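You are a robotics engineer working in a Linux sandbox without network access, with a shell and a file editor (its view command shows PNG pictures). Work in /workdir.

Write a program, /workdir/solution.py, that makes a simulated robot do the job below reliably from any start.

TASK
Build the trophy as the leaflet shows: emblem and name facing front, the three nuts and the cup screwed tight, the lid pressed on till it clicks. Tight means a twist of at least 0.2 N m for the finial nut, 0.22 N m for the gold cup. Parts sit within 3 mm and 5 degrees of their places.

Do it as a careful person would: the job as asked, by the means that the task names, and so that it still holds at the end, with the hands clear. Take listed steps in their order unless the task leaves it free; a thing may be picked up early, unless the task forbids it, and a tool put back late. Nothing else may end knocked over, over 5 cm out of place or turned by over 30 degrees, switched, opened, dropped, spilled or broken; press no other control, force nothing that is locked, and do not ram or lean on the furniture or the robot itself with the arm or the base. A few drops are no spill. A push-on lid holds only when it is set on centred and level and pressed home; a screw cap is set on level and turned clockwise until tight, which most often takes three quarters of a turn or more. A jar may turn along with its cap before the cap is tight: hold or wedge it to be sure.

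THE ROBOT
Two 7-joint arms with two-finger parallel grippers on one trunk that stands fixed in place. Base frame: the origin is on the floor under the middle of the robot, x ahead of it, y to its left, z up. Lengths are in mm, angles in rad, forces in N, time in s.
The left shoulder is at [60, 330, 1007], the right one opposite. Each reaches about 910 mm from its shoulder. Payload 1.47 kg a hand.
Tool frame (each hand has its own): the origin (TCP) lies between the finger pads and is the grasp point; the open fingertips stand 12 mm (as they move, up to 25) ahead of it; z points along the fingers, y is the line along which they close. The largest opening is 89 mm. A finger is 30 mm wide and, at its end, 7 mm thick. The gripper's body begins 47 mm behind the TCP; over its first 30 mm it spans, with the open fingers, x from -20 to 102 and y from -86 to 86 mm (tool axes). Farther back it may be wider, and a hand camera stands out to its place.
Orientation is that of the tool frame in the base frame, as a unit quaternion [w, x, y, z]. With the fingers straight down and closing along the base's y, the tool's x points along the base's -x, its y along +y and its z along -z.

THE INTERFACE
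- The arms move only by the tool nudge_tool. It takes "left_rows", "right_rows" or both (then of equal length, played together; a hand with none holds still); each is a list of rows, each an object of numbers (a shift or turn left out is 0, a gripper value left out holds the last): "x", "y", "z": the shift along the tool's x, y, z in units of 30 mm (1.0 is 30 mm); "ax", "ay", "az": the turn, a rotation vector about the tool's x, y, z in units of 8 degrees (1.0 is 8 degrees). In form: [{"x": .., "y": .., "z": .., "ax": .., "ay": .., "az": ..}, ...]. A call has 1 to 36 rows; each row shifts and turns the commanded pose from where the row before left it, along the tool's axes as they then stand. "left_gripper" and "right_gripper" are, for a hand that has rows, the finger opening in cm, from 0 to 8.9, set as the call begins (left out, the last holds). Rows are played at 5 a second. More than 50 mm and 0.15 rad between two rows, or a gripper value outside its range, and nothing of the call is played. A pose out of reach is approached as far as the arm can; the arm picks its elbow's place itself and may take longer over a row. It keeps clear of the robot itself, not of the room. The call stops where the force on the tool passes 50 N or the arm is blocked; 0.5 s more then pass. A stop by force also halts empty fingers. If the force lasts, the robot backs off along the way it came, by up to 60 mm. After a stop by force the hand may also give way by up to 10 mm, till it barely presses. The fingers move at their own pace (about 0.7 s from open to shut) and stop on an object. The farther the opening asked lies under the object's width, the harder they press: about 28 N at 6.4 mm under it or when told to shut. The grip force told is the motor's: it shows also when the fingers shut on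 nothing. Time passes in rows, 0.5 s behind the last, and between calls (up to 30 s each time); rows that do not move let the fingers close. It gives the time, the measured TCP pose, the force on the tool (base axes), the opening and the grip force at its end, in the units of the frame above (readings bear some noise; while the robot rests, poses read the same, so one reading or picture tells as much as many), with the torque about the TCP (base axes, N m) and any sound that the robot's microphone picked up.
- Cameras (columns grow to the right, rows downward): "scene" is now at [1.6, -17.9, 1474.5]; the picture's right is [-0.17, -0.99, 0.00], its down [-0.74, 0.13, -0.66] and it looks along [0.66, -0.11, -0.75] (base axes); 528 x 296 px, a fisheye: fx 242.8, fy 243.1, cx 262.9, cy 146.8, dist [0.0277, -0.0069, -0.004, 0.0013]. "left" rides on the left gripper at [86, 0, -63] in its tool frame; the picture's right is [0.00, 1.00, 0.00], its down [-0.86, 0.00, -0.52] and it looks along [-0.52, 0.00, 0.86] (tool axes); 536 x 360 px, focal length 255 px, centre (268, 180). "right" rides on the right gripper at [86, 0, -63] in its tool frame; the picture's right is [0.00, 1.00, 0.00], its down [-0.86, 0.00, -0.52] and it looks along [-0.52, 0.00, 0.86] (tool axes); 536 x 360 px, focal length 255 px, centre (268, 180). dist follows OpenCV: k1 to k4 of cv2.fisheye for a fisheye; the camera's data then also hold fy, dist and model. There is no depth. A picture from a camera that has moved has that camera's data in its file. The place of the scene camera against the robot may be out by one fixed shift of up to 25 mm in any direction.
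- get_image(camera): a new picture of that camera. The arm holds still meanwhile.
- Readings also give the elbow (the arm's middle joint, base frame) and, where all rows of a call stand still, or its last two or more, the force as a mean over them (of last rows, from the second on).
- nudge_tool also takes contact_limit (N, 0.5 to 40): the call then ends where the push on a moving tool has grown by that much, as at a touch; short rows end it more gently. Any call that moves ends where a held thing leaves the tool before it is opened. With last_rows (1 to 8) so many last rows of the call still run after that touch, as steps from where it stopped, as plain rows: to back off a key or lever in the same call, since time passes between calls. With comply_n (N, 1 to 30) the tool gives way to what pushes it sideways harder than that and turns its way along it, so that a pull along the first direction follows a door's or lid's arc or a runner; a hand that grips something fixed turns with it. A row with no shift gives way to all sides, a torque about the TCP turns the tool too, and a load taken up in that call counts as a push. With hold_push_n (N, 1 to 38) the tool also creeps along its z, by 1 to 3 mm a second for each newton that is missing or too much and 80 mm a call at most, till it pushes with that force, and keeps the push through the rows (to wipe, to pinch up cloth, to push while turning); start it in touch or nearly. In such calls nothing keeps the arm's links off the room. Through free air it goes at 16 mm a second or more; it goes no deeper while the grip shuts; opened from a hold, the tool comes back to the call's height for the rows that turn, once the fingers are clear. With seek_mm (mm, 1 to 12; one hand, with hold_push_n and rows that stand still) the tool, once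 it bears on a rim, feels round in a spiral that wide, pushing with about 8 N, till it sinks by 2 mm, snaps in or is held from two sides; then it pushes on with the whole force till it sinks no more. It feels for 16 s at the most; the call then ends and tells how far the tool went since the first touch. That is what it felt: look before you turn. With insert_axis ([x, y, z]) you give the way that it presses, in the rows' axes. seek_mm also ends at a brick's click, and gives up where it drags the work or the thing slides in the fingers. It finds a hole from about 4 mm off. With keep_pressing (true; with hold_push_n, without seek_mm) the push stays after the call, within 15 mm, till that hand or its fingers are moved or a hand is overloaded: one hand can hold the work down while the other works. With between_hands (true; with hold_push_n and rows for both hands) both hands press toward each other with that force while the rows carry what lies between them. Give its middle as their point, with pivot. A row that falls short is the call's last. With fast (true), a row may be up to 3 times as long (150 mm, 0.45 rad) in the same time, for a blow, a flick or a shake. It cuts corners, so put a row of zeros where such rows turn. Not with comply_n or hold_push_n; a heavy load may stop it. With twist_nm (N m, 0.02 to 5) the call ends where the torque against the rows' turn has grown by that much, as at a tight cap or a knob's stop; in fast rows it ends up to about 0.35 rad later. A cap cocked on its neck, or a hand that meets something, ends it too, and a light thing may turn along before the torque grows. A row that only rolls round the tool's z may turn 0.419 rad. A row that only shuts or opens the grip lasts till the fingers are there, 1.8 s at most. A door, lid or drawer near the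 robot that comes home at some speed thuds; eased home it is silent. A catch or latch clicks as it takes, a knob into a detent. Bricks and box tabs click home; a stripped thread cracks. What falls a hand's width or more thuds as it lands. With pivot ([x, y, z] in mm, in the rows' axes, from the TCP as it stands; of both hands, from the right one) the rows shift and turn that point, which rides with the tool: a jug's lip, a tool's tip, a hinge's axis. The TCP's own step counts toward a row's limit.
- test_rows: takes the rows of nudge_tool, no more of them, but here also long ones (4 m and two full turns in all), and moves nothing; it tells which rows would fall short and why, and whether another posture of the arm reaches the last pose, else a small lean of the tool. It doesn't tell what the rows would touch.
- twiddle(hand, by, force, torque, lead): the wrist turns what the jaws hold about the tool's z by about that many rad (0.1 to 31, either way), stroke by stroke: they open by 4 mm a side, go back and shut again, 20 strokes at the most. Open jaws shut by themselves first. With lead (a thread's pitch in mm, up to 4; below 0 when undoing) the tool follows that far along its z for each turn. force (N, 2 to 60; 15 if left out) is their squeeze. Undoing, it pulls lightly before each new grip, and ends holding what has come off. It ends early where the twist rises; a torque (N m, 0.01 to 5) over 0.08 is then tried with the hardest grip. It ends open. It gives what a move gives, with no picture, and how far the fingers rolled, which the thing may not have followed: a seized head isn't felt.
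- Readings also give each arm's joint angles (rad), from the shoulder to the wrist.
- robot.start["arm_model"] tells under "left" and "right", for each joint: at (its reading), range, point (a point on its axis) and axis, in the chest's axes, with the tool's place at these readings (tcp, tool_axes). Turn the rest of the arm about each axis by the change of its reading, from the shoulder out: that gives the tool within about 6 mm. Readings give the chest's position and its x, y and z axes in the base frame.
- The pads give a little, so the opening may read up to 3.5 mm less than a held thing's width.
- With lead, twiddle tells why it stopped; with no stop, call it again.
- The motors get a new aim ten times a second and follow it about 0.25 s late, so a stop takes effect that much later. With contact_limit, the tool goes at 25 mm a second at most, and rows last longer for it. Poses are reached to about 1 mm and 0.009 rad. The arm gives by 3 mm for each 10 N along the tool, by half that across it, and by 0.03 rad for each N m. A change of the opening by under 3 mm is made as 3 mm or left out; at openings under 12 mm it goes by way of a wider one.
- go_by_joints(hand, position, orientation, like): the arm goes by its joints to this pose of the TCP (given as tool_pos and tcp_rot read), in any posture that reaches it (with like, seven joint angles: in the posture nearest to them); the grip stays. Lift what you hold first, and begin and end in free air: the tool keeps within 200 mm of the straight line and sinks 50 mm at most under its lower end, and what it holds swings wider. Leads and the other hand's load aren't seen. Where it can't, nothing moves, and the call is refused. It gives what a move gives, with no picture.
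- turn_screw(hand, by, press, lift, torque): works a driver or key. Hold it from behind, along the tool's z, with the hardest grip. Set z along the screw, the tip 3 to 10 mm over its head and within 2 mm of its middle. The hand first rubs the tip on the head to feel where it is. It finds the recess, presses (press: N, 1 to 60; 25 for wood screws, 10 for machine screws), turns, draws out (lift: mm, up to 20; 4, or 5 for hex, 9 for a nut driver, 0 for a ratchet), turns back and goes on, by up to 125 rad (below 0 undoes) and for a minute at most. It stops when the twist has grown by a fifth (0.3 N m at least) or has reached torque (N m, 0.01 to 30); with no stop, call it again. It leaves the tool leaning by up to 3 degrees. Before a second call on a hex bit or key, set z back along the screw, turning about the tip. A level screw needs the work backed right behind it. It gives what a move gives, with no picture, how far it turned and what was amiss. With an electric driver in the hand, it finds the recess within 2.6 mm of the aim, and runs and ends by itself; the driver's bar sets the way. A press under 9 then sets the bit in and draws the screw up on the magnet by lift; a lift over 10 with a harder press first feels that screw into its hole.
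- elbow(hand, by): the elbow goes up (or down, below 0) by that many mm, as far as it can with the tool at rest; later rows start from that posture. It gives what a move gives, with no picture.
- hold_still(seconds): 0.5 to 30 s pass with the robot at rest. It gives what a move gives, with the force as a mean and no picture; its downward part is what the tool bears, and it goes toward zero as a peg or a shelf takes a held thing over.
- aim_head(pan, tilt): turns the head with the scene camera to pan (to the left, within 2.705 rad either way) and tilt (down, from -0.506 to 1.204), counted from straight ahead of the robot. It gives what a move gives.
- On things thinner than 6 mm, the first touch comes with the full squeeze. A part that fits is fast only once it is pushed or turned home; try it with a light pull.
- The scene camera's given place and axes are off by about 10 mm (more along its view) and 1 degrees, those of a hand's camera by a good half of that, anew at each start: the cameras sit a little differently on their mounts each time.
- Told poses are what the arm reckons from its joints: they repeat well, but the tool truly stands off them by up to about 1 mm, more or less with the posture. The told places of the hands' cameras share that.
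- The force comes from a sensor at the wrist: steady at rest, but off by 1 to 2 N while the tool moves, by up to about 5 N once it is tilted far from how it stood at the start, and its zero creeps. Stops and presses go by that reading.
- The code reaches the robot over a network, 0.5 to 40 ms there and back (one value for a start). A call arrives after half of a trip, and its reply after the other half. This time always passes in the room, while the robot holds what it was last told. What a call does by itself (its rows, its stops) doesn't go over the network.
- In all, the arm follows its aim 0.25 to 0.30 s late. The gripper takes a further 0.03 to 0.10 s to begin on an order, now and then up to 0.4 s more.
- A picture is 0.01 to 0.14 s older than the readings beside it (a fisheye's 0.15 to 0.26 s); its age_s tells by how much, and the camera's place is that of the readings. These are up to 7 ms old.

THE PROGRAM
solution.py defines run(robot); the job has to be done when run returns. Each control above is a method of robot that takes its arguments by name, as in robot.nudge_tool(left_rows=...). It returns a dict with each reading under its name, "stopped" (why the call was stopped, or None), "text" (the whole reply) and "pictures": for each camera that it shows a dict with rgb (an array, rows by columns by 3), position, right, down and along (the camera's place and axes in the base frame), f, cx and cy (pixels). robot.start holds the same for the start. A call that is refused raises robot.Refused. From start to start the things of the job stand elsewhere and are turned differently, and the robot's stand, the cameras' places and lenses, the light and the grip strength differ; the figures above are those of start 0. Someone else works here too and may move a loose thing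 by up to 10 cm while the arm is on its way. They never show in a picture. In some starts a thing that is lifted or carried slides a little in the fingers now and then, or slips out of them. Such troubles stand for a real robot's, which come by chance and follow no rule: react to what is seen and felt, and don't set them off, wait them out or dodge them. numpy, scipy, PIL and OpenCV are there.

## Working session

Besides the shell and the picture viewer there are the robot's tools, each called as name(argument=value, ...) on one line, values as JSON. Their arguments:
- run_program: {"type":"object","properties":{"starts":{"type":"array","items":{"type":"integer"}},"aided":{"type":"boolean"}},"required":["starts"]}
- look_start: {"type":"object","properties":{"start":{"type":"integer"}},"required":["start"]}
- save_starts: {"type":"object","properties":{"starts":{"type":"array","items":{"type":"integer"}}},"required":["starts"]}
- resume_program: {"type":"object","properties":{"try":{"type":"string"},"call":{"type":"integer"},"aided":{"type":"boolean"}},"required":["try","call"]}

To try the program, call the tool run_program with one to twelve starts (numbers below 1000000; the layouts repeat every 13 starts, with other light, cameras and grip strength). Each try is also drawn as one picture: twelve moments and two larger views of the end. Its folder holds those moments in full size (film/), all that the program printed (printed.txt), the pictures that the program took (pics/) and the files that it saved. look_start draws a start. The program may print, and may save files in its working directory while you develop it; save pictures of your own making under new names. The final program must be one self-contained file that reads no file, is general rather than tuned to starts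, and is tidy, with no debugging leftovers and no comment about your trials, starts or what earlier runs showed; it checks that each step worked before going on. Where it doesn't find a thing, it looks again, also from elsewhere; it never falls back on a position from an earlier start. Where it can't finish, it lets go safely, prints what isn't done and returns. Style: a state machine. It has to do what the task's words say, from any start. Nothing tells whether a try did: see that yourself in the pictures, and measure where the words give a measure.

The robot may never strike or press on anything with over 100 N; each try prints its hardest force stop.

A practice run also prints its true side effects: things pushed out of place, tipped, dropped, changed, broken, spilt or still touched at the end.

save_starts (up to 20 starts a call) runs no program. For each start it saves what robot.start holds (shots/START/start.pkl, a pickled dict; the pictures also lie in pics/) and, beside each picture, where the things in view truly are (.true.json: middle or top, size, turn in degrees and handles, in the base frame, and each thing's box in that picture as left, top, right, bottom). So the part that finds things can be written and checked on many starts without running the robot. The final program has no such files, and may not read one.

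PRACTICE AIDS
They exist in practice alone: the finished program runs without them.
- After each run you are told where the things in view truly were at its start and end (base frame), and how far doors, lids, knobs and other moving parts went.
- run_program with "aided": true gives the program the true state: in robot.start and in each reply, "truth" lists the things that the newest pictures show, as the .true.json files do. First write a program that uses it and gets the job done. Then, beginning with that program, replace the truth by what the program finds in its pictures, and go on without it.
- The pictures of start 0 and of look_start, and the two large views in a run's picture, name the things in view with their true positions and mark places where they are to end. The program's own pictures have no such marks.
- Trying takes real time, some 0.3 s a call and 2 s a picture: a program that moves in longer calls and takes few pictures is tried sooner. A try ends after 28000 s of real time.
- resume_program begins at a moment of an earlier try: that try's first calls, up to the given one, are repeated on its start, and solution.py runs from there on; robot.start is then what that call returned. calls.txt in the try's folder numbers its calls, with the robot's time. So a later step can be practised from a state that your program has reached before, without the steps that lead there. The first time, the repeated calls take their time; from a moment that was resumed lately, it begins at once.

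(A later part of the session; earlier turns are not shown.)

run_program(starts=[0,1,2,3], aided=true)

```text
start 0: the program crashed; ended at 0 s after 0 calls; force stops 0; side effects: none; picture: runs/026_start0/film.png
truly, at the start (base frame, mm): gold ring middle [610.0, 43.0, 746.0], turned -80.0 degrees; gold ring middle [735.0, 105.0, 746.0], turned -94.0 degrees; blue column middle [805.0, 133.0, 775.0], turned -73.0 degrees; gold ring middle [643.0, 120.0, 746.0], turned -88.0 degrees; gold ring middle [604.0, 177.0, 746.0], turned -105.0 degrees; blue column middle [742.0, 160.0, 775.0], turned -92.0 degrees; gold ring middle [590.0, 259.0, 746.0], turned -96.0 degrees; gold ring middle [687.0, 255.0, 746.0], turned -69.0 degrees; green column middle [768.0, 261.0, 775.0], turned -88.0 degrees; emblem medallion middle [800.0, 346.0, 768.0], turned -120.0 degrees; name plate middle [665.0, 365.0, 763.0], turned -94.0 degrees; trophy deck middle [747.0, -228.0, 774.0], turned -83.0 degrees; cup stem middle [612.0, -295.0, 753.0], turned -101.0 degrees; finial nut middle [596.0, -123.0, 753.0], turned -65.0 degrees; finial nut middle [594.0, -182.0, 753.0], turned -85.0 degrees; finial nut middle [592.0, -243.0, 753.0], turned -113.0 degrees
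truly, at the end (base frame, mm): gold ring middle [610.0, 43.0, 746.0], turned -80.0 degrees; gold ring middle [735.0, 105.0, 746.0], turned -94.0 degrees; blue column middle [805.0, 133.0, 775.0], turned -73.0 degrees; gold ring middle [643.0, 120.0, 746.0], turned -88.0 degrees; gold ring middle [604.0, 177.0, 746.0], turned -105.0 degrees; blue column middle [742.0, 160.0, 775.0], turned -92.0 degrees; gold ring middle [590.0, 259.0, 746.0], turned -96.0 degrees; gold ring middle [687.0, 255.0, 746.0], turned -69.0 degrees; green column middle [768.0, 261.0, 775.0], turned -88.0 degrees; emblem medallion middle [800.0, 346.0, 768.0], turned -120.0 degrees; name plate middle [665.0, 365.0, 763.0], turned -94.0 degrees; trophy deck middle [747.0, -228.0, 774.0], turned -83.0 degrees; cup stem middle [612.0, -295.0, 753.0], turned -101.0 degrees; finial nut middle [596.0, -123.0, 753.0], turned -65.0 degrees; finial nut middle [594.0, -182.0, 753.0], turned -85.0 degrees; finial nut middle [592.0, -243.0, 753.0], turned -113.0 degrees
Traceback (most recent call last):
  File "solution.py", line 1890, in run
    try: b.run()
         ~~~~~^^
  File "solution.py", line 1347, in run
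    state = state()
  File "solution.py", line 1874, in g
    r.note('==', name, '[%d]' % len(self.bench.fitted), extra, '' if name not in ('choose',) else 'real %.0f' % (time.time() - T0))
    ~~~~~~^^^^^^^^^^^^^^^^^^^^^^^^^^^^^^^^^^^^^^^^^^^^^^^^^^^^^^^^^^^^^^^^^^^^^^^^^^^^^^^^^^^^^^^^^^^^^^^^^^^^^^^^^^^^^^^^^^^^^^^^^
  File "solution.py", line 1814, in note
    def note(s, *a): print(*a, file=s.f, flush=True)
                     ~~~~~^^^^^^^^^^^^^^^^^^^^^^^^^^
TypeError: print() got an unexpected keyword argument 'file'

During handling of the above exception, another exception occurred:

Traceback (most recent call last):
  File "solution.py", line 1892, in run
    import traceback; r.note('!! CRASH', traceback.format_exc()); raise
                      ~~~~~~^^^^^^^^^^^^^^^^^^^^^^^^^^^^^^^^^^^^
  File "solution.py", line 1814, in note
    def note(s, *a): print(*a, file=s.f, flush=True)
                     ~~~~~^^^^^^^^^^^^^^^^^^^^^^^^^^
TypeError: print() got an unexpected keyword argument 'file'

start 1: the program crashed; ended at 0 s after 0 calls; force stops 0; side effects: none; picture: runs/026_start1/film.png
truly, at the start (base frame, mm): gold ring middle [595.0, 76.0, 746.0], turned -82.0 degrees; gold ring middle [696.0, 102.0, 746.0], turned -84.0 degrees; blue column middle [620.0, 10.0, 775.0], turned -75.0 degrees; gold ring middle [589.0, 183.0, 746.0], turned -119.0 degrees; gold ring middle [746.0, 229.0, 746.0], turned -105.0 degrees; blue column middle [754.0, 152.0, 775.0], turned -66.0 degrees; gold ring middle [659.0, 322.0, 746.0], turned -79.0 degrees; gold ring middle [686.0, 212.0, 746.0], turned -99.0 degrees; green column middle [773.0, 288.0, 775.0], turned -99.0 degrees; emblem medallion middle [746.0, 370.0, 768.0], turned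 -83.0 degrees; name plate middle [631.0, 416.0, 763.0], turned -71.0 degrees; trophy deck middle [743.0, -234.0, 774.0], turned -100.0 degrees; cup stem middle [607.0, -342.0, 753.0], turned -104.0 degrees; green collar middle [587.0, -443.0, 745.0], turned -92.0 degrees; finial nut middle [613.0, -156.0, 753.0], turned -103.0 degrees; finial nut middle [605.0, -222.0, 753.0], turned -85.0 degrees
truly, at the end (base frame, mm): gold ring middle [595.0, 76.0, 746.0], turned -82.0 degrees; gold ring middle [696.0, 102.0, 746.0], turned -84.0 degrees; blue column middle [620.0, 10.0, 775.0], turned -75.0 degrees; gold ring middle [589.0, 183.0, 746.0], turned -119.0 degrees; gold ring middle [746.0, 229.0, 746.0], turned -105.0 degrees; blue column middle [754.0, 152.0, 775.0], turned -66.0 degrees; gold ring middle [659.0, 322.0, 746.0], turned -79.0 degrees; gold ring middle [686.0, 212.0, 746.0], turned -99.0 degrees; green column middle [773.0, 288.0, 775.0], turned -99.0 degrees; emblem medallion middle [746.0, 370.0, 768.0], turned -83.0 degrees; name plate middle [631.0, 416.0, 763.0], turned -71.0 degrees; trophy deck middle [743.0, -234.0, 774.0], turned -100.0 degrees; cup stem middle [607.0, -342.0, 753.0], turned -104.0 degrees; green collar middle [587.0, -443.0, 745.0], turned -92.0 degrees; finial nut middle [613.0, -156.0, 753.0], turned -103.0 degrees; finial nut middle [605.0, -222.0, 753.0], turned -85.0 degrees
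Traceback (most recent call last):
  File "solution.py", line 1890, in run
    try: b.run()
         ~~~~~^^
  File "solution.py", line 1347, in run
    state = state()
  File "solution.py", line 1874, in g
    r.note('==', name, '[%d]' % len(self.bench.fitted), extra, '' if name not in ('choose',) else 'real %.0f' % (time.time() - T0))
    ~~~~~~^^^^^^^^^^^^^^^^^^^^^^^^^^^^^^^^^^^^^^^^^^^^^^^^^^^^^^^^^^^^^^^^^^^^^^^^^^^^^^^^^^^^^^^^^^^^^^^^^^^^^^^^^^^^^^^^^^^^^^^^^
  File "solution.py", line 1814, in note
    def note(s, *a): print(*a, file=s.f, flush=True)
                     ~~~~~^^^^^^^^^^^^^^^^^^^^^^^^^^
TypeError: print() got an unexpected keyword argument 'file'

During handling of the above exception, another exception occurred:

Traceback (most recent call last):
  File "solution.py", line 1892, in run
    import traceback; r.note('!! CRASH', traceback.format_exc()); raise
                      ~~~~~~^^^^^^^^^^^^^^^^^^^^^^^^^^^^^^^^^^^^
  File "solution.py", line 1814, in note
    def note(s, *a): print(*a, file=s.f, flush=True)
                     ~~~~~^^^^^^^^^^^^^^^^^^^^^^^^^^
TypeError: print() got an unexpected keyword argument 'file'

start 2: the program crashed; ended at 0 s after 0 calls; force stops 0; side effects: none; picture: runs/026_start2/film.png
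truly, at the start (base frame, mm): gold ring middle [607.0, 58.0, 746.0], turned -99.0 degrees; gold ring middle [632.0, 125.0, 746.0], turned -81.0 degrees; blue column middle [750.0, 144.0, 775.0], turned -92.0 degrees; gold ring middle [695.0, 102.0, 746.0], turned -113.0 degrees; gold ring middle [638.0, 198.0, 746.0], turned -92.0 degrees; blue column middle [756.0, 192.0, 775.0], turned -90.0 degrees; gold ring middle [582.0, 211.0, 746.0], turned -93.0 degrees; gold ring middle [617.0, 285.0, 746.0], turned -78.0 degrees; green column middle [758.0, 262.0, 775.0], turned -78.0 degrees; emblem medallion middle [721.0, 357.0, 768.0], turned -88.0 degrees; name plate middle [655.0, 387.0, 763.0], turned -99.0 degrees; trophy deck middle [763.0, -230.0, 774.0], turned -101.0 degrees; cup stem middle [624.0, -361.0, 753.0], turned -79.0 degrees; green collar middle [648.0, -439.0, 745.0], turned -123.0 degrees; finial nut middle [627.0, -166.0, 753.0], turned -117.0 degrees; finial nut middle [592.0, -228.0, 753.0], turned -124.0 degrees
truly, at the end (base frame, mm): gold ring middle [607.0, 58.0, 746.0], turned -99.0 degrees; gold ring middle [632.0, 125.0, 746.0], turned -81.0 degrees; blue column middle [750.0, 144.0, 775.0], turned -92.0 degrees; gold ring middle [695.0, 102.0, 746.0], turned -113.0 degrees; gold ring middle [638.0, 198.0, 746.0], turned -92.0 degrees; blue column middle [756.0, 192.0, 775.0], turned -90.0 degrees; gold ring middle [582.0, 211.0, 746.0], turned -93.0 degrees; gold ring middle [617.0, 285.0, 746.0], turned -78.0 degrees; green column middle [758.0, 262.0, 775.0], turned -78.0 degrees; emblem medallion middle [721.0, 357.0, 768.0], turned -88.0 degrees; name plate middle [655.0, 387.0, 763.0], turned -99.0 degrees; trophy deck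 middle [763.0, -230.0, 774.0], turned -101.0 degrees; cup stem middle [624.0, -361.0, 753.0], turned -79.0 degrees; green collar middle [648.0, -439.0, 745.0], turned -123.0 degrees; finial nut middle [627.0, -166.0, 753.0], turned -117.0 degrees; finial nut middle [592.0, -228.0, 753.0], turned -124.0 degrees
Traceback (most recent call last):
  File "solution.py", line 1890, in run
    try: b.run()
         ~~~~~^^
  File "solution.py", line 1347, in run
    state = state()
  File "solution.py", line 1874, in g
    r.note('==', name, '[%d]' % len(self.bench.fitted), extra, '' if name not in ('choose',) else 'real %.0f' % (time.time() - T0))
    ~~~~~~^^^^^^^^^^^^^^^^^^^^^^^^^^^^^^^^^^^^^^^^^^^^^^^^^^^^^^^^^^^^^^^^^^^^^^^^^^^^^^^^^^^^^^^^^^^^^^^^^^^^^^^^^^^^^^^^^^^^^^^^^
  File "solution.py", line 1814, in note
    def note(s, *a): print(*a, file=s.f, flush=True)
                     ~~~~~^^^^^^^^^^^^^^^^^^^^^^^^^^
TypeError: print() got an unexpected keyword argument 'file'

During handling of the above exception, another exception occurred:

Traceback (most recent call last):
  File "solution.py", line 1892, in run
    import traceback; r.note('!! CRASH', traceback.format_exc()); raise
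                      ~~~~~~^^^^^^^^^^^^^^^^^^^^^^^^^^^^^^^^^^^^
  File "solution.py", line 1814, in note
    def note(s, *a): print(*a, file=s.f, flush=True)
                     ~~~~~^^^^^^^^^^^^^^^^^^^^^^^^^^
TypeError: print() got an unexpected keyword argument 'file'

start 3: the program crashed; ended at 0 s after 0 calls; force stops 0; side effects: none; picture: runs/026_start3/film.png
truly, at the start (base frame, mm): gold ring middle [607.0, 40.0, 746.0], turned -103.0 degrees; gold ring middle [659.0, 108.0, 746.0], turned -112.0 degrees; blue column middle [743.0, 123.0, 775.0], turned -110.0 degrees; gold ring middle [599.0, 121.0, 746.0], turned -98.0 degrees; gold ring middle [608.0, 197.0, 746.0], turned -74.0 degrees; blue column middle [805.0, 119.0, 775.0], turned -118.0 degrees; gold ring middle [614.0, 253.0, 746.0], turned -86.0 degrees; gold ring middle [669.0, 307.0, 746.0], turned -92.0 degrees; green column middle [765.0, 215.0, 775.0], turned -56.0 degrees; emblem medallion middle [782.0, 301.0, 768.0], turned -111.0 degrees; name plate middle [631.0, 409.0, 763.0], turned -68.0 degrees; trophy deck middle [746.0, -222.0, 774.0], turned -88.0 degrees; cup stem middle [624.0, -313.0, 753.0], turned -99.0 degrees; green collar middle [743.0, -349.0, 745.0], turned -113.0 degrees; finial nut middle [603.0, -39.0, 753.0], turned -120.0 degrees; finial nut middle [597.0, -145.0, 753.0], turned -74.0 degrees
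truly, at the end (base frame, mm): gold ring middle [607.0, 40.0, 746.0], turned -103.0 degrees; gold ring middle [659.0, 108.0, 746.0], turned -112.0 degrees; blue column middle [743.0, 123.0, 775.0], turned -110.0 degrees; gold ring middle [599.0, 121.0, 746.0], turned -98.0 degrees; gold ring middle [608.0, 197.0, 746.0], turned -74.0 degrees; blue column middle [805.0, 119.0, 775.0], turned -118.0 degrees; gold ring middle [614.0, 253.0, 746.0], turned -86.0 degrees; gold ring middle [669.0, 307.0, 746.0], turned -92.0 degrees; green column middle [765.0, 215.0, 775.0], turned -56.0 degrees; emblem medallion middle [782.0, 301.0, 768.0], turned -111.0 degrees; name plate middle [631.0, 409.0, 763.0], turned -68.0 degrees; trophy deck middle [746.0, -222.0, 774.0], turned -88.0 degrees; cup stem middle [624.0, -313.0, 753.0], turned -99.0 degrees; green collar middle [743.0, -349.0, 745.0], turned -113.0 degrees; finial nut middle [603.0, -39.0, 753.0], turned -120.0 degrees; finial nut middle [597.0, -145.0, 753.0], turned -74.0 degrees
Traceback (most recent call last):
  File "solution.py", line 1890, in run
    try: b.run()
         ~~~~~^^
  File "solution.py", line 1347, in run
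    state = state()
  File "solution.py", line 1874, in g
    r.note('==', name, '[%d]' % len(self.bench.fitted), extra, '' if name not in ('choose',) else 'real %.0f' % (time.time() - T0))
    ~~~~~~^^^^^^^^^^^^^^^^^^^^^^^^^^^^^^^^^^^^^^^^^^^^^^^^^^^^^^^^^^^^^^^^^^^^^^^^^^^^^^^^^^^^^^^^^^^^^^^^^^^^^^^^^^^^^^^^^^^^^^^^^
  File "solution.py", line 1814, in note
    def note(s, *a): print(*a, file=s.f, flush=True)
                     ~~~~~^^^^^^^^^^^^^^^^^^^^^^^^^^
TypeError: print() got an unexpected keyword argument 'file'

During handling of the above exception, another exception occurred:

Traceback (most recent call last):
  File "solution.py", line 1892, in run
    import traceback; r.note('!! CRASH', traceback.format_exc()); raise
                      ~~~~~~^^^^^^^^^^^^^^^^^^^^^^^^^^^^^^^^^^^^
  File "solution.py", line 1814, in note
    def note(s, *a): print(*a, file=s.f, flush=True)
                     ~~~~~^^^^^^^^^^^^^^^^^^^^^^^^^^
TypeError: print() got an unexpected keyword argument 'file'
```

```bash
cd /workdir && cat my/drop.py && cat my/dev.py && cat my/build.sh && wc -l src/*.py
```

```text
# own drops: take a part, hold it aslant over a free spot, open the fingers
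LIMIT = 1500; TROUBLES = 8
def print(*a): LOG[0].note('   print', *a)
def HOOK(b):
    bench = b.bench
    if not hasattr(b, 'todo'):
        b.seed = int(abs(b.robot.start['left_tool_pos'][0] * 10 + b.robot.start['right_tool_pos'][1] * 10)); b.rng = np.random.default_rng(b.seed)
        b.todo = list(b.rng.permutation(DROPS)); b.tries = 0
    if bench.fallen():
        b.tries += 1
        if b.tries < 5: return True
        b.robot.note('!! NOT RIGHTED', [desc(t) for t in bench.fallen()]); return None
    b.tries = 0
    while b.todo:
        name = b.todo.pop(0); things = [t for t in bench.loose if t.shape.name == name]
        if not things: b.robot.note('!! LOST', name); continue
        shape = things[0].shape; grip = SHIFTING_GRIPS.get(shape, GRIPS[shape])
        b.plan = plan = first_with_place(feasible(bench, picks(b.arms, things, grip)), functools.partial(spot_for, bench, b.arms))
        if not plan: continue
        b.robot.note('#### DROP', name); bench.passing = []
        b.fetch(); arm = b.arm
        spot = plan.place.p.copy(); spot[0] = max(spot[0], 640)
        tool = (plan.place @ plan.hold.inverse).shifted(spot - plan.place.p + 90 * Z)
        b.travel(arm.within_reach(tool))
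        lean = turn(turn(Z, arm.radial(spot) + b.rng.choice([-1, 1]) * b.rng.uniform(0, 60) + b.rng.choice([0, 180])) @ X, SLANT.get(name, 50))
        goal = arm.within_reach(Pose(arm.aim.p, lean @ arm.aim.R))
        arm.play(arm.line(goal, 20))
        b.let_go(89, 20); b.fresh = False
        return b.take_stock
    return None
SLANT = {'blue column': 30, 'green column': 30, 'name plate': 25, 'medallion': 35, 'deck': 15, 'nut': 62, 'stem': 60, 'lid': 62}
DROPS = ['nut', 'blue column', 'name plate', 'medallion', 'cup', 'stem']


# ---------------------------------------------------------------- development only
import pickle, os, re, time, io
class Logged:
    def __init__(s, robot, n=0):
        s._r = robot; s.n = n; s.start = robot.start; s.Refused = robot.Refused; s.last = {k: v for k, v in robot.start.items() if k not in ('pictures', 'arm_model')}; s.f = open('log.txt', 'a'); s.truth = None
    def note(s, *a): print(*a, file=s.f, flush=True)
    def __getattr__(s, name):
        def call(**kw):
            try: r = getattr(s._r, name)(**kw)
            except s.Refused as e: s.n += 1; s.note(s.n, 'REFUSED', name, e); raise
            s.n += 1
            if name == 'get_image':
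                pic = dict(r['pictures'][kw['camera']]); s.truth = r.get('truth')
                pickle.dump((pic, s.truth, s.last), open('p%04d_%s.pkl' % (s.n, kw['camera']), 'wb')); s.note(s.n, 'picture', kw['camera'])
            elif 'left_tool_pos' in r:
                s.last = {k: v for k, v in r.items() if k != 'pictures'}
                h = kw.get('hand') or ('left' if 'left_rows' in kw else 'right')
                o = {k: (len(v) if k.endswith('rows') else v if isinstance(v, (bool, str)) else np.round(v, 2).tolist()) for k, v in kw.items() if k not in ('hand', 'orientation', 'like', 'insert_axis')}
                s.note(s.n, name[:2], h[0], ' '.join('%s=%s' % (k.replace(h + '_', '')[:5], v) for k, v in o.items()), '>', r[h + '_tool_pos'], 'F', r[h + '_force'], 'Mz', r[h + '_moment'][2], 'w', r[h + '_width'], 't', r['t'], words(r))
            return r
        return call
def words(r):
    t = ' '.join(l for l in r['text'].split('\n') if not re.match(r'(\w+ joints allow a turn about the tool.s z of|\w+_mean force|t|left_\w+|right_\w+|left_joint angles|right_joint angles|chest \w+|head pan, tilt|truth):', l))
    t = re.sub(r"stopped in row (\d+) \(\w+ hand\): the force on the tool changed by as much as was asked; the commanded pose now lies on the row's line, as far along as the tool got", r'TOUCH\1', t)
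    return t.replace('; the commanded pose is now the measured one', '')[:300]
def _known():
    k = {n: v for n, v in globals().items() if isinstance(v, (type, Shape))}
    k.update({'step%d' % i: v for i, v in enumerate(STEPS)}); k.update({'grip ' + sh.name: v for sh, v in GRIPS.items()}); k.update({'shift ' + sh.name: v for sh, v in SHIFTING_GRIPS.items()})
    return k
def dump_state(b, state):
    ids = {id(v): n for n, v in _known().items() if not isinstance(v, type) or v.__module__ == __name__}; ids[id(b.robot)] = 'robot'
    class P(pickle.Pickler):
        def persistent_id(s, o): return ids.get(id(o))
    with open('s%04d_%s.pkl' % (b.robot.n, state), 'wb') as f: P(f).dump((b.robot.n, state, b.__dict__))
def load_state(f, robot):
    k = _known(); k['robot'] = robot
    class U(pickle.Unpickler):
        def persistent_load(s, n): return k[n]
    return U(open(f, 'rb')).load()
LOG = [None]
_fit = fit
def fit(views, things, *a, **k):
    before = [t.pose for t in things]; out = _fit(views, things, *a, **k)
    import sys; who = sys._getframe(1).f_code.co_name
    if LOG[0] and who in ('locate', 'shows', 'check_hold'):
        t = things[0]; tr = [o for o in (LOG[0].truth or []) if np.linalg.norm(np.array(o['centre']) - t.middle) < 25]
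        LOG[0].note('   ', who, t.shape.name, '%.2f/%d' % out[0], 'at', t.middle.round(1), 'yaw %.1f lean %.1f' % (t.pose.yaw, t.pose.lean), 'moved', (t.pose.p - before[0].p).round(1), [(o['centre'], o['yaw'], o['tilt']) for o in tr[:1]] or '')
    return out
STATES = 'ready take_stock inspect choose drag fetch set_down offer slot_in slide_on start_thread wind tighten press regrip lose recover park give_up'.split()
def desc(t): return '%s %s lean %.0f top>%.0f yaw %.0f' % (t.shape.name, t.middle.round(1), t.pose.lean, bearing(t.pose.R[:, 2]), t.pose.yaw)
def near(p, d=25): return [(o['name'], o['centre'], o['yaw'], o['tilt']) for o in (LOG[0].truth or []) if np.linalg.norm(np.array(o['centre']) - p) < d][:1] or ''
_examine = examine
def examine(views, spot, shapes, known, table):
    t = _examine(views, spot, shapes, known, table)
    LOG[0].note('    examine', spot.round(), [s.name for s in shapes], '->', t and desc(t), near(t.middle if t else spot)); return t
def _wrap(name):
    f = getattr(Builder, name)
    def g(self):
        r = self.robot; p = self.plan
        if name in ('choose', 'recover', 'lose', 'offer', 'inspect', 'tighten', 'take_stock'): dump_state(self, name)
        if name in ('choose', 'take_stock') and (time.time() - T0 > LIMIT or r.troubles > TROUBLES): r.note('!! CAPPED'); print('CAPPED'); return None
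        extra = ''
        if name == 'fetch':
            g_ = p.place @ p.hold.inverse
            extra = '%s %s | w %.1f az %.0f tilt %.0f -> %s' % (p.arm.name, desc(p.thing), p.grip.width, azimuth_of(p.tool), tilt_of(p.tool.R), p.step.name if p.step else '%s az %.0f tilt %.0f lean %.0f hold %s' % (p.place.p[:2].round(), azimuth_of(g_), tilt_of(g_.R), p.place.lean, p.hold(getattr(p.grip, 'centre', 0 * Z)).round(1)))
        r.note('==', name, '[%d]' % len(self.bench.fitted), extra, '' if name not in ('choose',) else 'real %.0f' % (time.time() - T0))
        if name == 'choose' and HOOK: 
            alt = HOOK(self)
            if alt is not True: return alt
        try: nxt = f(self)
        except Trouble as e: r.troubles += 1; r.note('!! TROUBLE', e); raise
        if name == 'take_stock': r.note('   stock', self.bench.table, len(self.bench.loose), 'fallen', [desc(t) for t in self.bench.fallen()], 'missing', [k.name for k in self.bench.missing()])
        return nxt
    setattr(Builder, name, g)
for _n in STATES:
    if hasattr(Builder, _n): _wrap(_n)
T0 = time.time(); HOOK = None; RESUME = None; LIMIT = 7000; TROUBLES = 10
def run(robot):
    r = LOG[0] = Logged(robot); r.troubles = 0; b = Builder(r)
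    if RESUME:
        r.n, name, d = load_state(RESUME, r); b.__dict__.update(d); b.ready = getattr(b, name)
    try: b.run()
    except Exception:
        import traceback; r.note('!! CRASH', traceback.format_exc()); raise
    r.note('END real %.0f cpu %.0f' % (time.time() - T0, time.process_time()))
#!/bin/sh
cd /workdir; cat src/a_geom.py src/b_parts.py src/c_vision.py src/d_arm.py src/e_plan.py src/f_job.py "$@" > solution.py; python3 -c "import ast;ast.parse(open('/workdir/solution.py').read())"
   92 src/a_geom.py
   95 src/b_parts.py
  479 src/c_vision.py
  225 src/d_arm.py
  420 src/e_plan.py
  495 src/f_job.py
 1806 total
```

```bash
cd /workdir && sed -i '/^def print/d' my/drop.py && my/build.sh my/dev.py my/drop.py && cat src/a_geom.py src/b_parts.py
```

```text
import functools
import itertools
import math

import cv2
import numpy as np
from scipy import ndimage
from scipy.optimize import least_squares
from scipy.spatial import ConvexHull, cKDTree
from scipy.spatial.transform import Rotation

X, Y, Z = np.eye(3)


# ---------------------------------------------------------------- geometry

def turn(axis, degrees):
    return Rotation.from_rotvec(np.radians(degrees) * np.asarray(axis, float)).as_matrix()


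def rotvec(R):
    return Rotation.from_matrix(R).as_rotvec()


def wrap(degrees, period=360):
    return (degrees + period / 2) % period - period / 2


def bearing(v):
    return math.degrees(math.atan2(v[1], v[0]))


def flat(v):
    return math.hypot(v[0], v[1])


class Pose:
    """A rigid frame: origin p (mm) and axes R. Calling it maps local points outward."""

    def __init__(self, p=(0, 0, 0), R=np.eye(3)):
        self.p, self.R = np.array(p, float), np.array(R, float)

    def __call__(self, points):
        return np.asarray(points, float) @ self.R.T + self.p

    def __matmul__(self, other):
        return Pose(self(other.p), self.R @ other.R)

    @property
    def inverse(self):
        return Pose(-self.p @ self.R, self.R.T)

    @property
    def yaw(self):
        return bearing(self.R[:, 0])

    @property
    def lean(self):
        return math.degrees(math.acos(np.clip(self.R[2, 2], -1, 1)))

    def shifted(self, by):
        return Pose(self.p + by, self.R)

    def twisted(self, shift, spin, about):
        """Moved by a shift and a rotation vector about a point."""
        Q = Rotation.from_rotvec(spin).as_matrix()
        return Pose(about + Q @ (self.p - about) + shift, Q @ self.R)


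def upright(p, yaw=0):
    return Pose(p, turn(Z, yaw))


def lathe(*profile, at=(0, 0, 0), sides=40):
    """Points of a solid of revolution, from (radius, height) pairs."""
    a = np.linspace(0, 2 * np.pi, sides, endpoint=False)
    return np.vstack([np.c_[r * np.cos(a), r * np.sin(a), np.full(sides, float(z))] for r, z in profile]) + at


def box(xs, ys, zs):
    return np.array(list(itertools.product(xs, ys, zs)), float)


def skin(points, spacing=4):
    """Points spread over the surface of the points' convex hull."""
    spread = [points]
    for corners in points[ConvexHull(points).simplices]:
        n = math.ceil(np.linalg.norm(corners - np.roll(corners, 1, 0), axis=1).max() / spacing)
        i, j = np.triu_indices(n + 1)
        spread.append(np.c_[i, j - i, n - j] @ corners / n)
    spread = np.vstack(spread)
    return spread[np.unique(np.round(spread / spacing), axis=0, return_index=True)[1]]


# ---------------------------------------------------------------- the parts

class Shape:
    """A kind of thing: convex solids and flat holes, each with its tint.

    Its origin is the middle of its underside; x points to the rear of the trophy.
    The first `marks` solids make the blob of colour by which it is found.
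    `period` is the turn (degrees) after which it looks the same, 0 if it is round.
    `face` is the blue print on its front, if it has one; `reversible` tells that it looks the same upside down.
    """

    def __init__(self, name, solids, holes=(), period=0, marks=None, face=None, reversible=False):
        self.name, self.solids, self.holes, self.period = name, list(solids), list(holes), period
        self.face, self.reversible = face, reversible
        self.marks = [points for _, points in self.solids[:marks]]
        self.tint = self.solids[0][0]
        self.tints = {tint for tint, _ in self.solids if tint} | ({'blue'} if face is not None else set())
        self.points = np.vstack([points for _, points in self.solids])
        self.height = self.points[:, 2].max()
        self.radius = np.hypot(*self.points[:, :2].T).max()

    def skin(self):
        return np.vstack([skin(points) for _, points in self.solids])


class Thing:
    """A shape at a place."""

    def __init__(self, shape, pose):
        self.shape, self.pose = shape, pose

    @property
    def middle(self):
        return self.pose(Z * self.shape.height / 2)

    @property
    def skin(self):
        return self.pose(self.shape.skin)

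    @property
    def solids(self):
        return [self.pose(points) for _, points in self.shape.solids]

    @property
    def bottom(self):
        return self.pose(self.shape.points)[:, 2].min()

    def flipped(self, axis):
        """The thing after half a turn about one of its own axes."""
        return Thing(self.shape, self.pose.twisted(0, np.pi * self.pose.R @ axis, self.middle))


def tube(name, tint, *profile):
    height = profile[-1][1]
    return Shape(name, [(tint, lathe(*profile))], [('dark', lathe((4.7, height))), ('dark', lathe((4.7, 0)))],
                 reversible=len(profile) == 2)


SLAB_TOP, ROD_TOP, SLOT_X = 29, 141, -74.3
RODS = [turn(Z, a) @ (58 * X) for a in (0, -120, 120)]  # rear, right, left

BASE = Shape('base', [('gold', box((-16.5, 16.5), (-16.5, 16.5), (SLAB_TOP, 36.5))),
                      ('gold', box((SLOT_X - 7.8, SLOT_X + 7.8), (-45.7, 45.7), (SLAB_TOP, 36.5))),
                      ('dark', box((-88, 82), (-80.6, 80.6), (3, SLAB_TOP)))]
             + [(None, lathe((4, SLAB_TOP), (4, ROD_TOP), at=rod, sides=12)) for rod in RODS], period=360, marks=1)
DECK = Shape('deck', [('gold', lathe((17.4, 9.5), (17.4, 24.5))), ('dark', lathe((79.6, 0), (79.6, 9.5), sides=72)),
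                      (None, lathe((4, 24.5), (4, 68), sides=12))],
             [('dark', lathe((5.3, 9.5), at=rod)) for rod in RODS], period=120, marks=1)
RING = tube('ring', 'gold', (17.9, 0), (17.9, 11.7))
BLUE_COLUMN = tube('blue column', 'blue', (13.5, 0), (13.5, 69.8))
GREEN_COLUMN = tube('green column', 'green', (13.5, 0), (13.5, 69.8))
STEM = tube('stem', 'blue', (15.4, 0), (15.4, 5), (11.6, 25.8))
COLLAR = tube('collar', 'green', (15.2, 0), (15.2, 9.7))
NUT = Shape('nut', [('gold', lathe((13.1, 0), (13.1, 12.2), (2, 26)))])
LID = Shape('lid', [('gold', lathe((30.2, 4.8), (30.2, 8), (10, 18))), ('gold', lathe((7.3, 18), (7.3, 32), (4, 37))),
                    ('gold', lathe((26, 0), (26, 4.8)))])
HANDLE = (25, 25), (40, 31), (52, 47), (52, 54), (47, 62.5), (30, 60)
CUP = Shape('cup', [('gold', lathe((14, 15), (26, 32), (29, 44), (30.5, 66))), ('gold', lathe((16, 0), (11, 15)))]
            + [('gold', np.array([(x, s * r, z) for x in (-2.5, 2.5) for r, z in HANDLE])) for s in (1, -1)], period=180)
MEDALLION = Shape('medallion', [('gold', lathe((21, -4.5), (21, 4.5))[:, [2, 0, 1]] + 35.7 * Z),
                                ('gold', box((-11, 11), (-11, 11), (0, 15)))],
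                  period=180, face=lathe((16, -4.5))[:, [2, 0, 1]] + 35.7 * Z)
PLATE = Shape('name plate', [('gold', box((-2, 2), (-40, 40), (0, 34)))], period=180, face=box([-2], (-35, 35), (10, 29)),
              reversible=True)
HOLDER = Shape('plate holder', [('gold', box((-19, 19), (-51, 51), (0, 6))), ('gold', box((-7, 7), (-45, 45), (6, 15)))],
               period=180)
FULL_HOLDER = Shape('name plate in its holder', HOLDER.solids + [('gold', PLATE.points + 6 * Z)], period=180)

KIT = {BASE: 1, HOLDER: 1, PLATE: 1, MEDALLION: 1, RING: 6, GREEN_COLUMN: 1, BLUE_COLUMN: 2, DECK: 1, NUT: 3,
       STEM: 1, COLLAR: 1, CUP: 1, LID: 1}
LANDMARKS = RING, GREEN_COLUMN, BLUE_COLUMN, NUT, STEM, COLLAR, LID
LAID_OUT = BASE, FULL_HOLDER, MEDALLION, DECK, CUP, *LANDMARKS  # as the things stand at first
```

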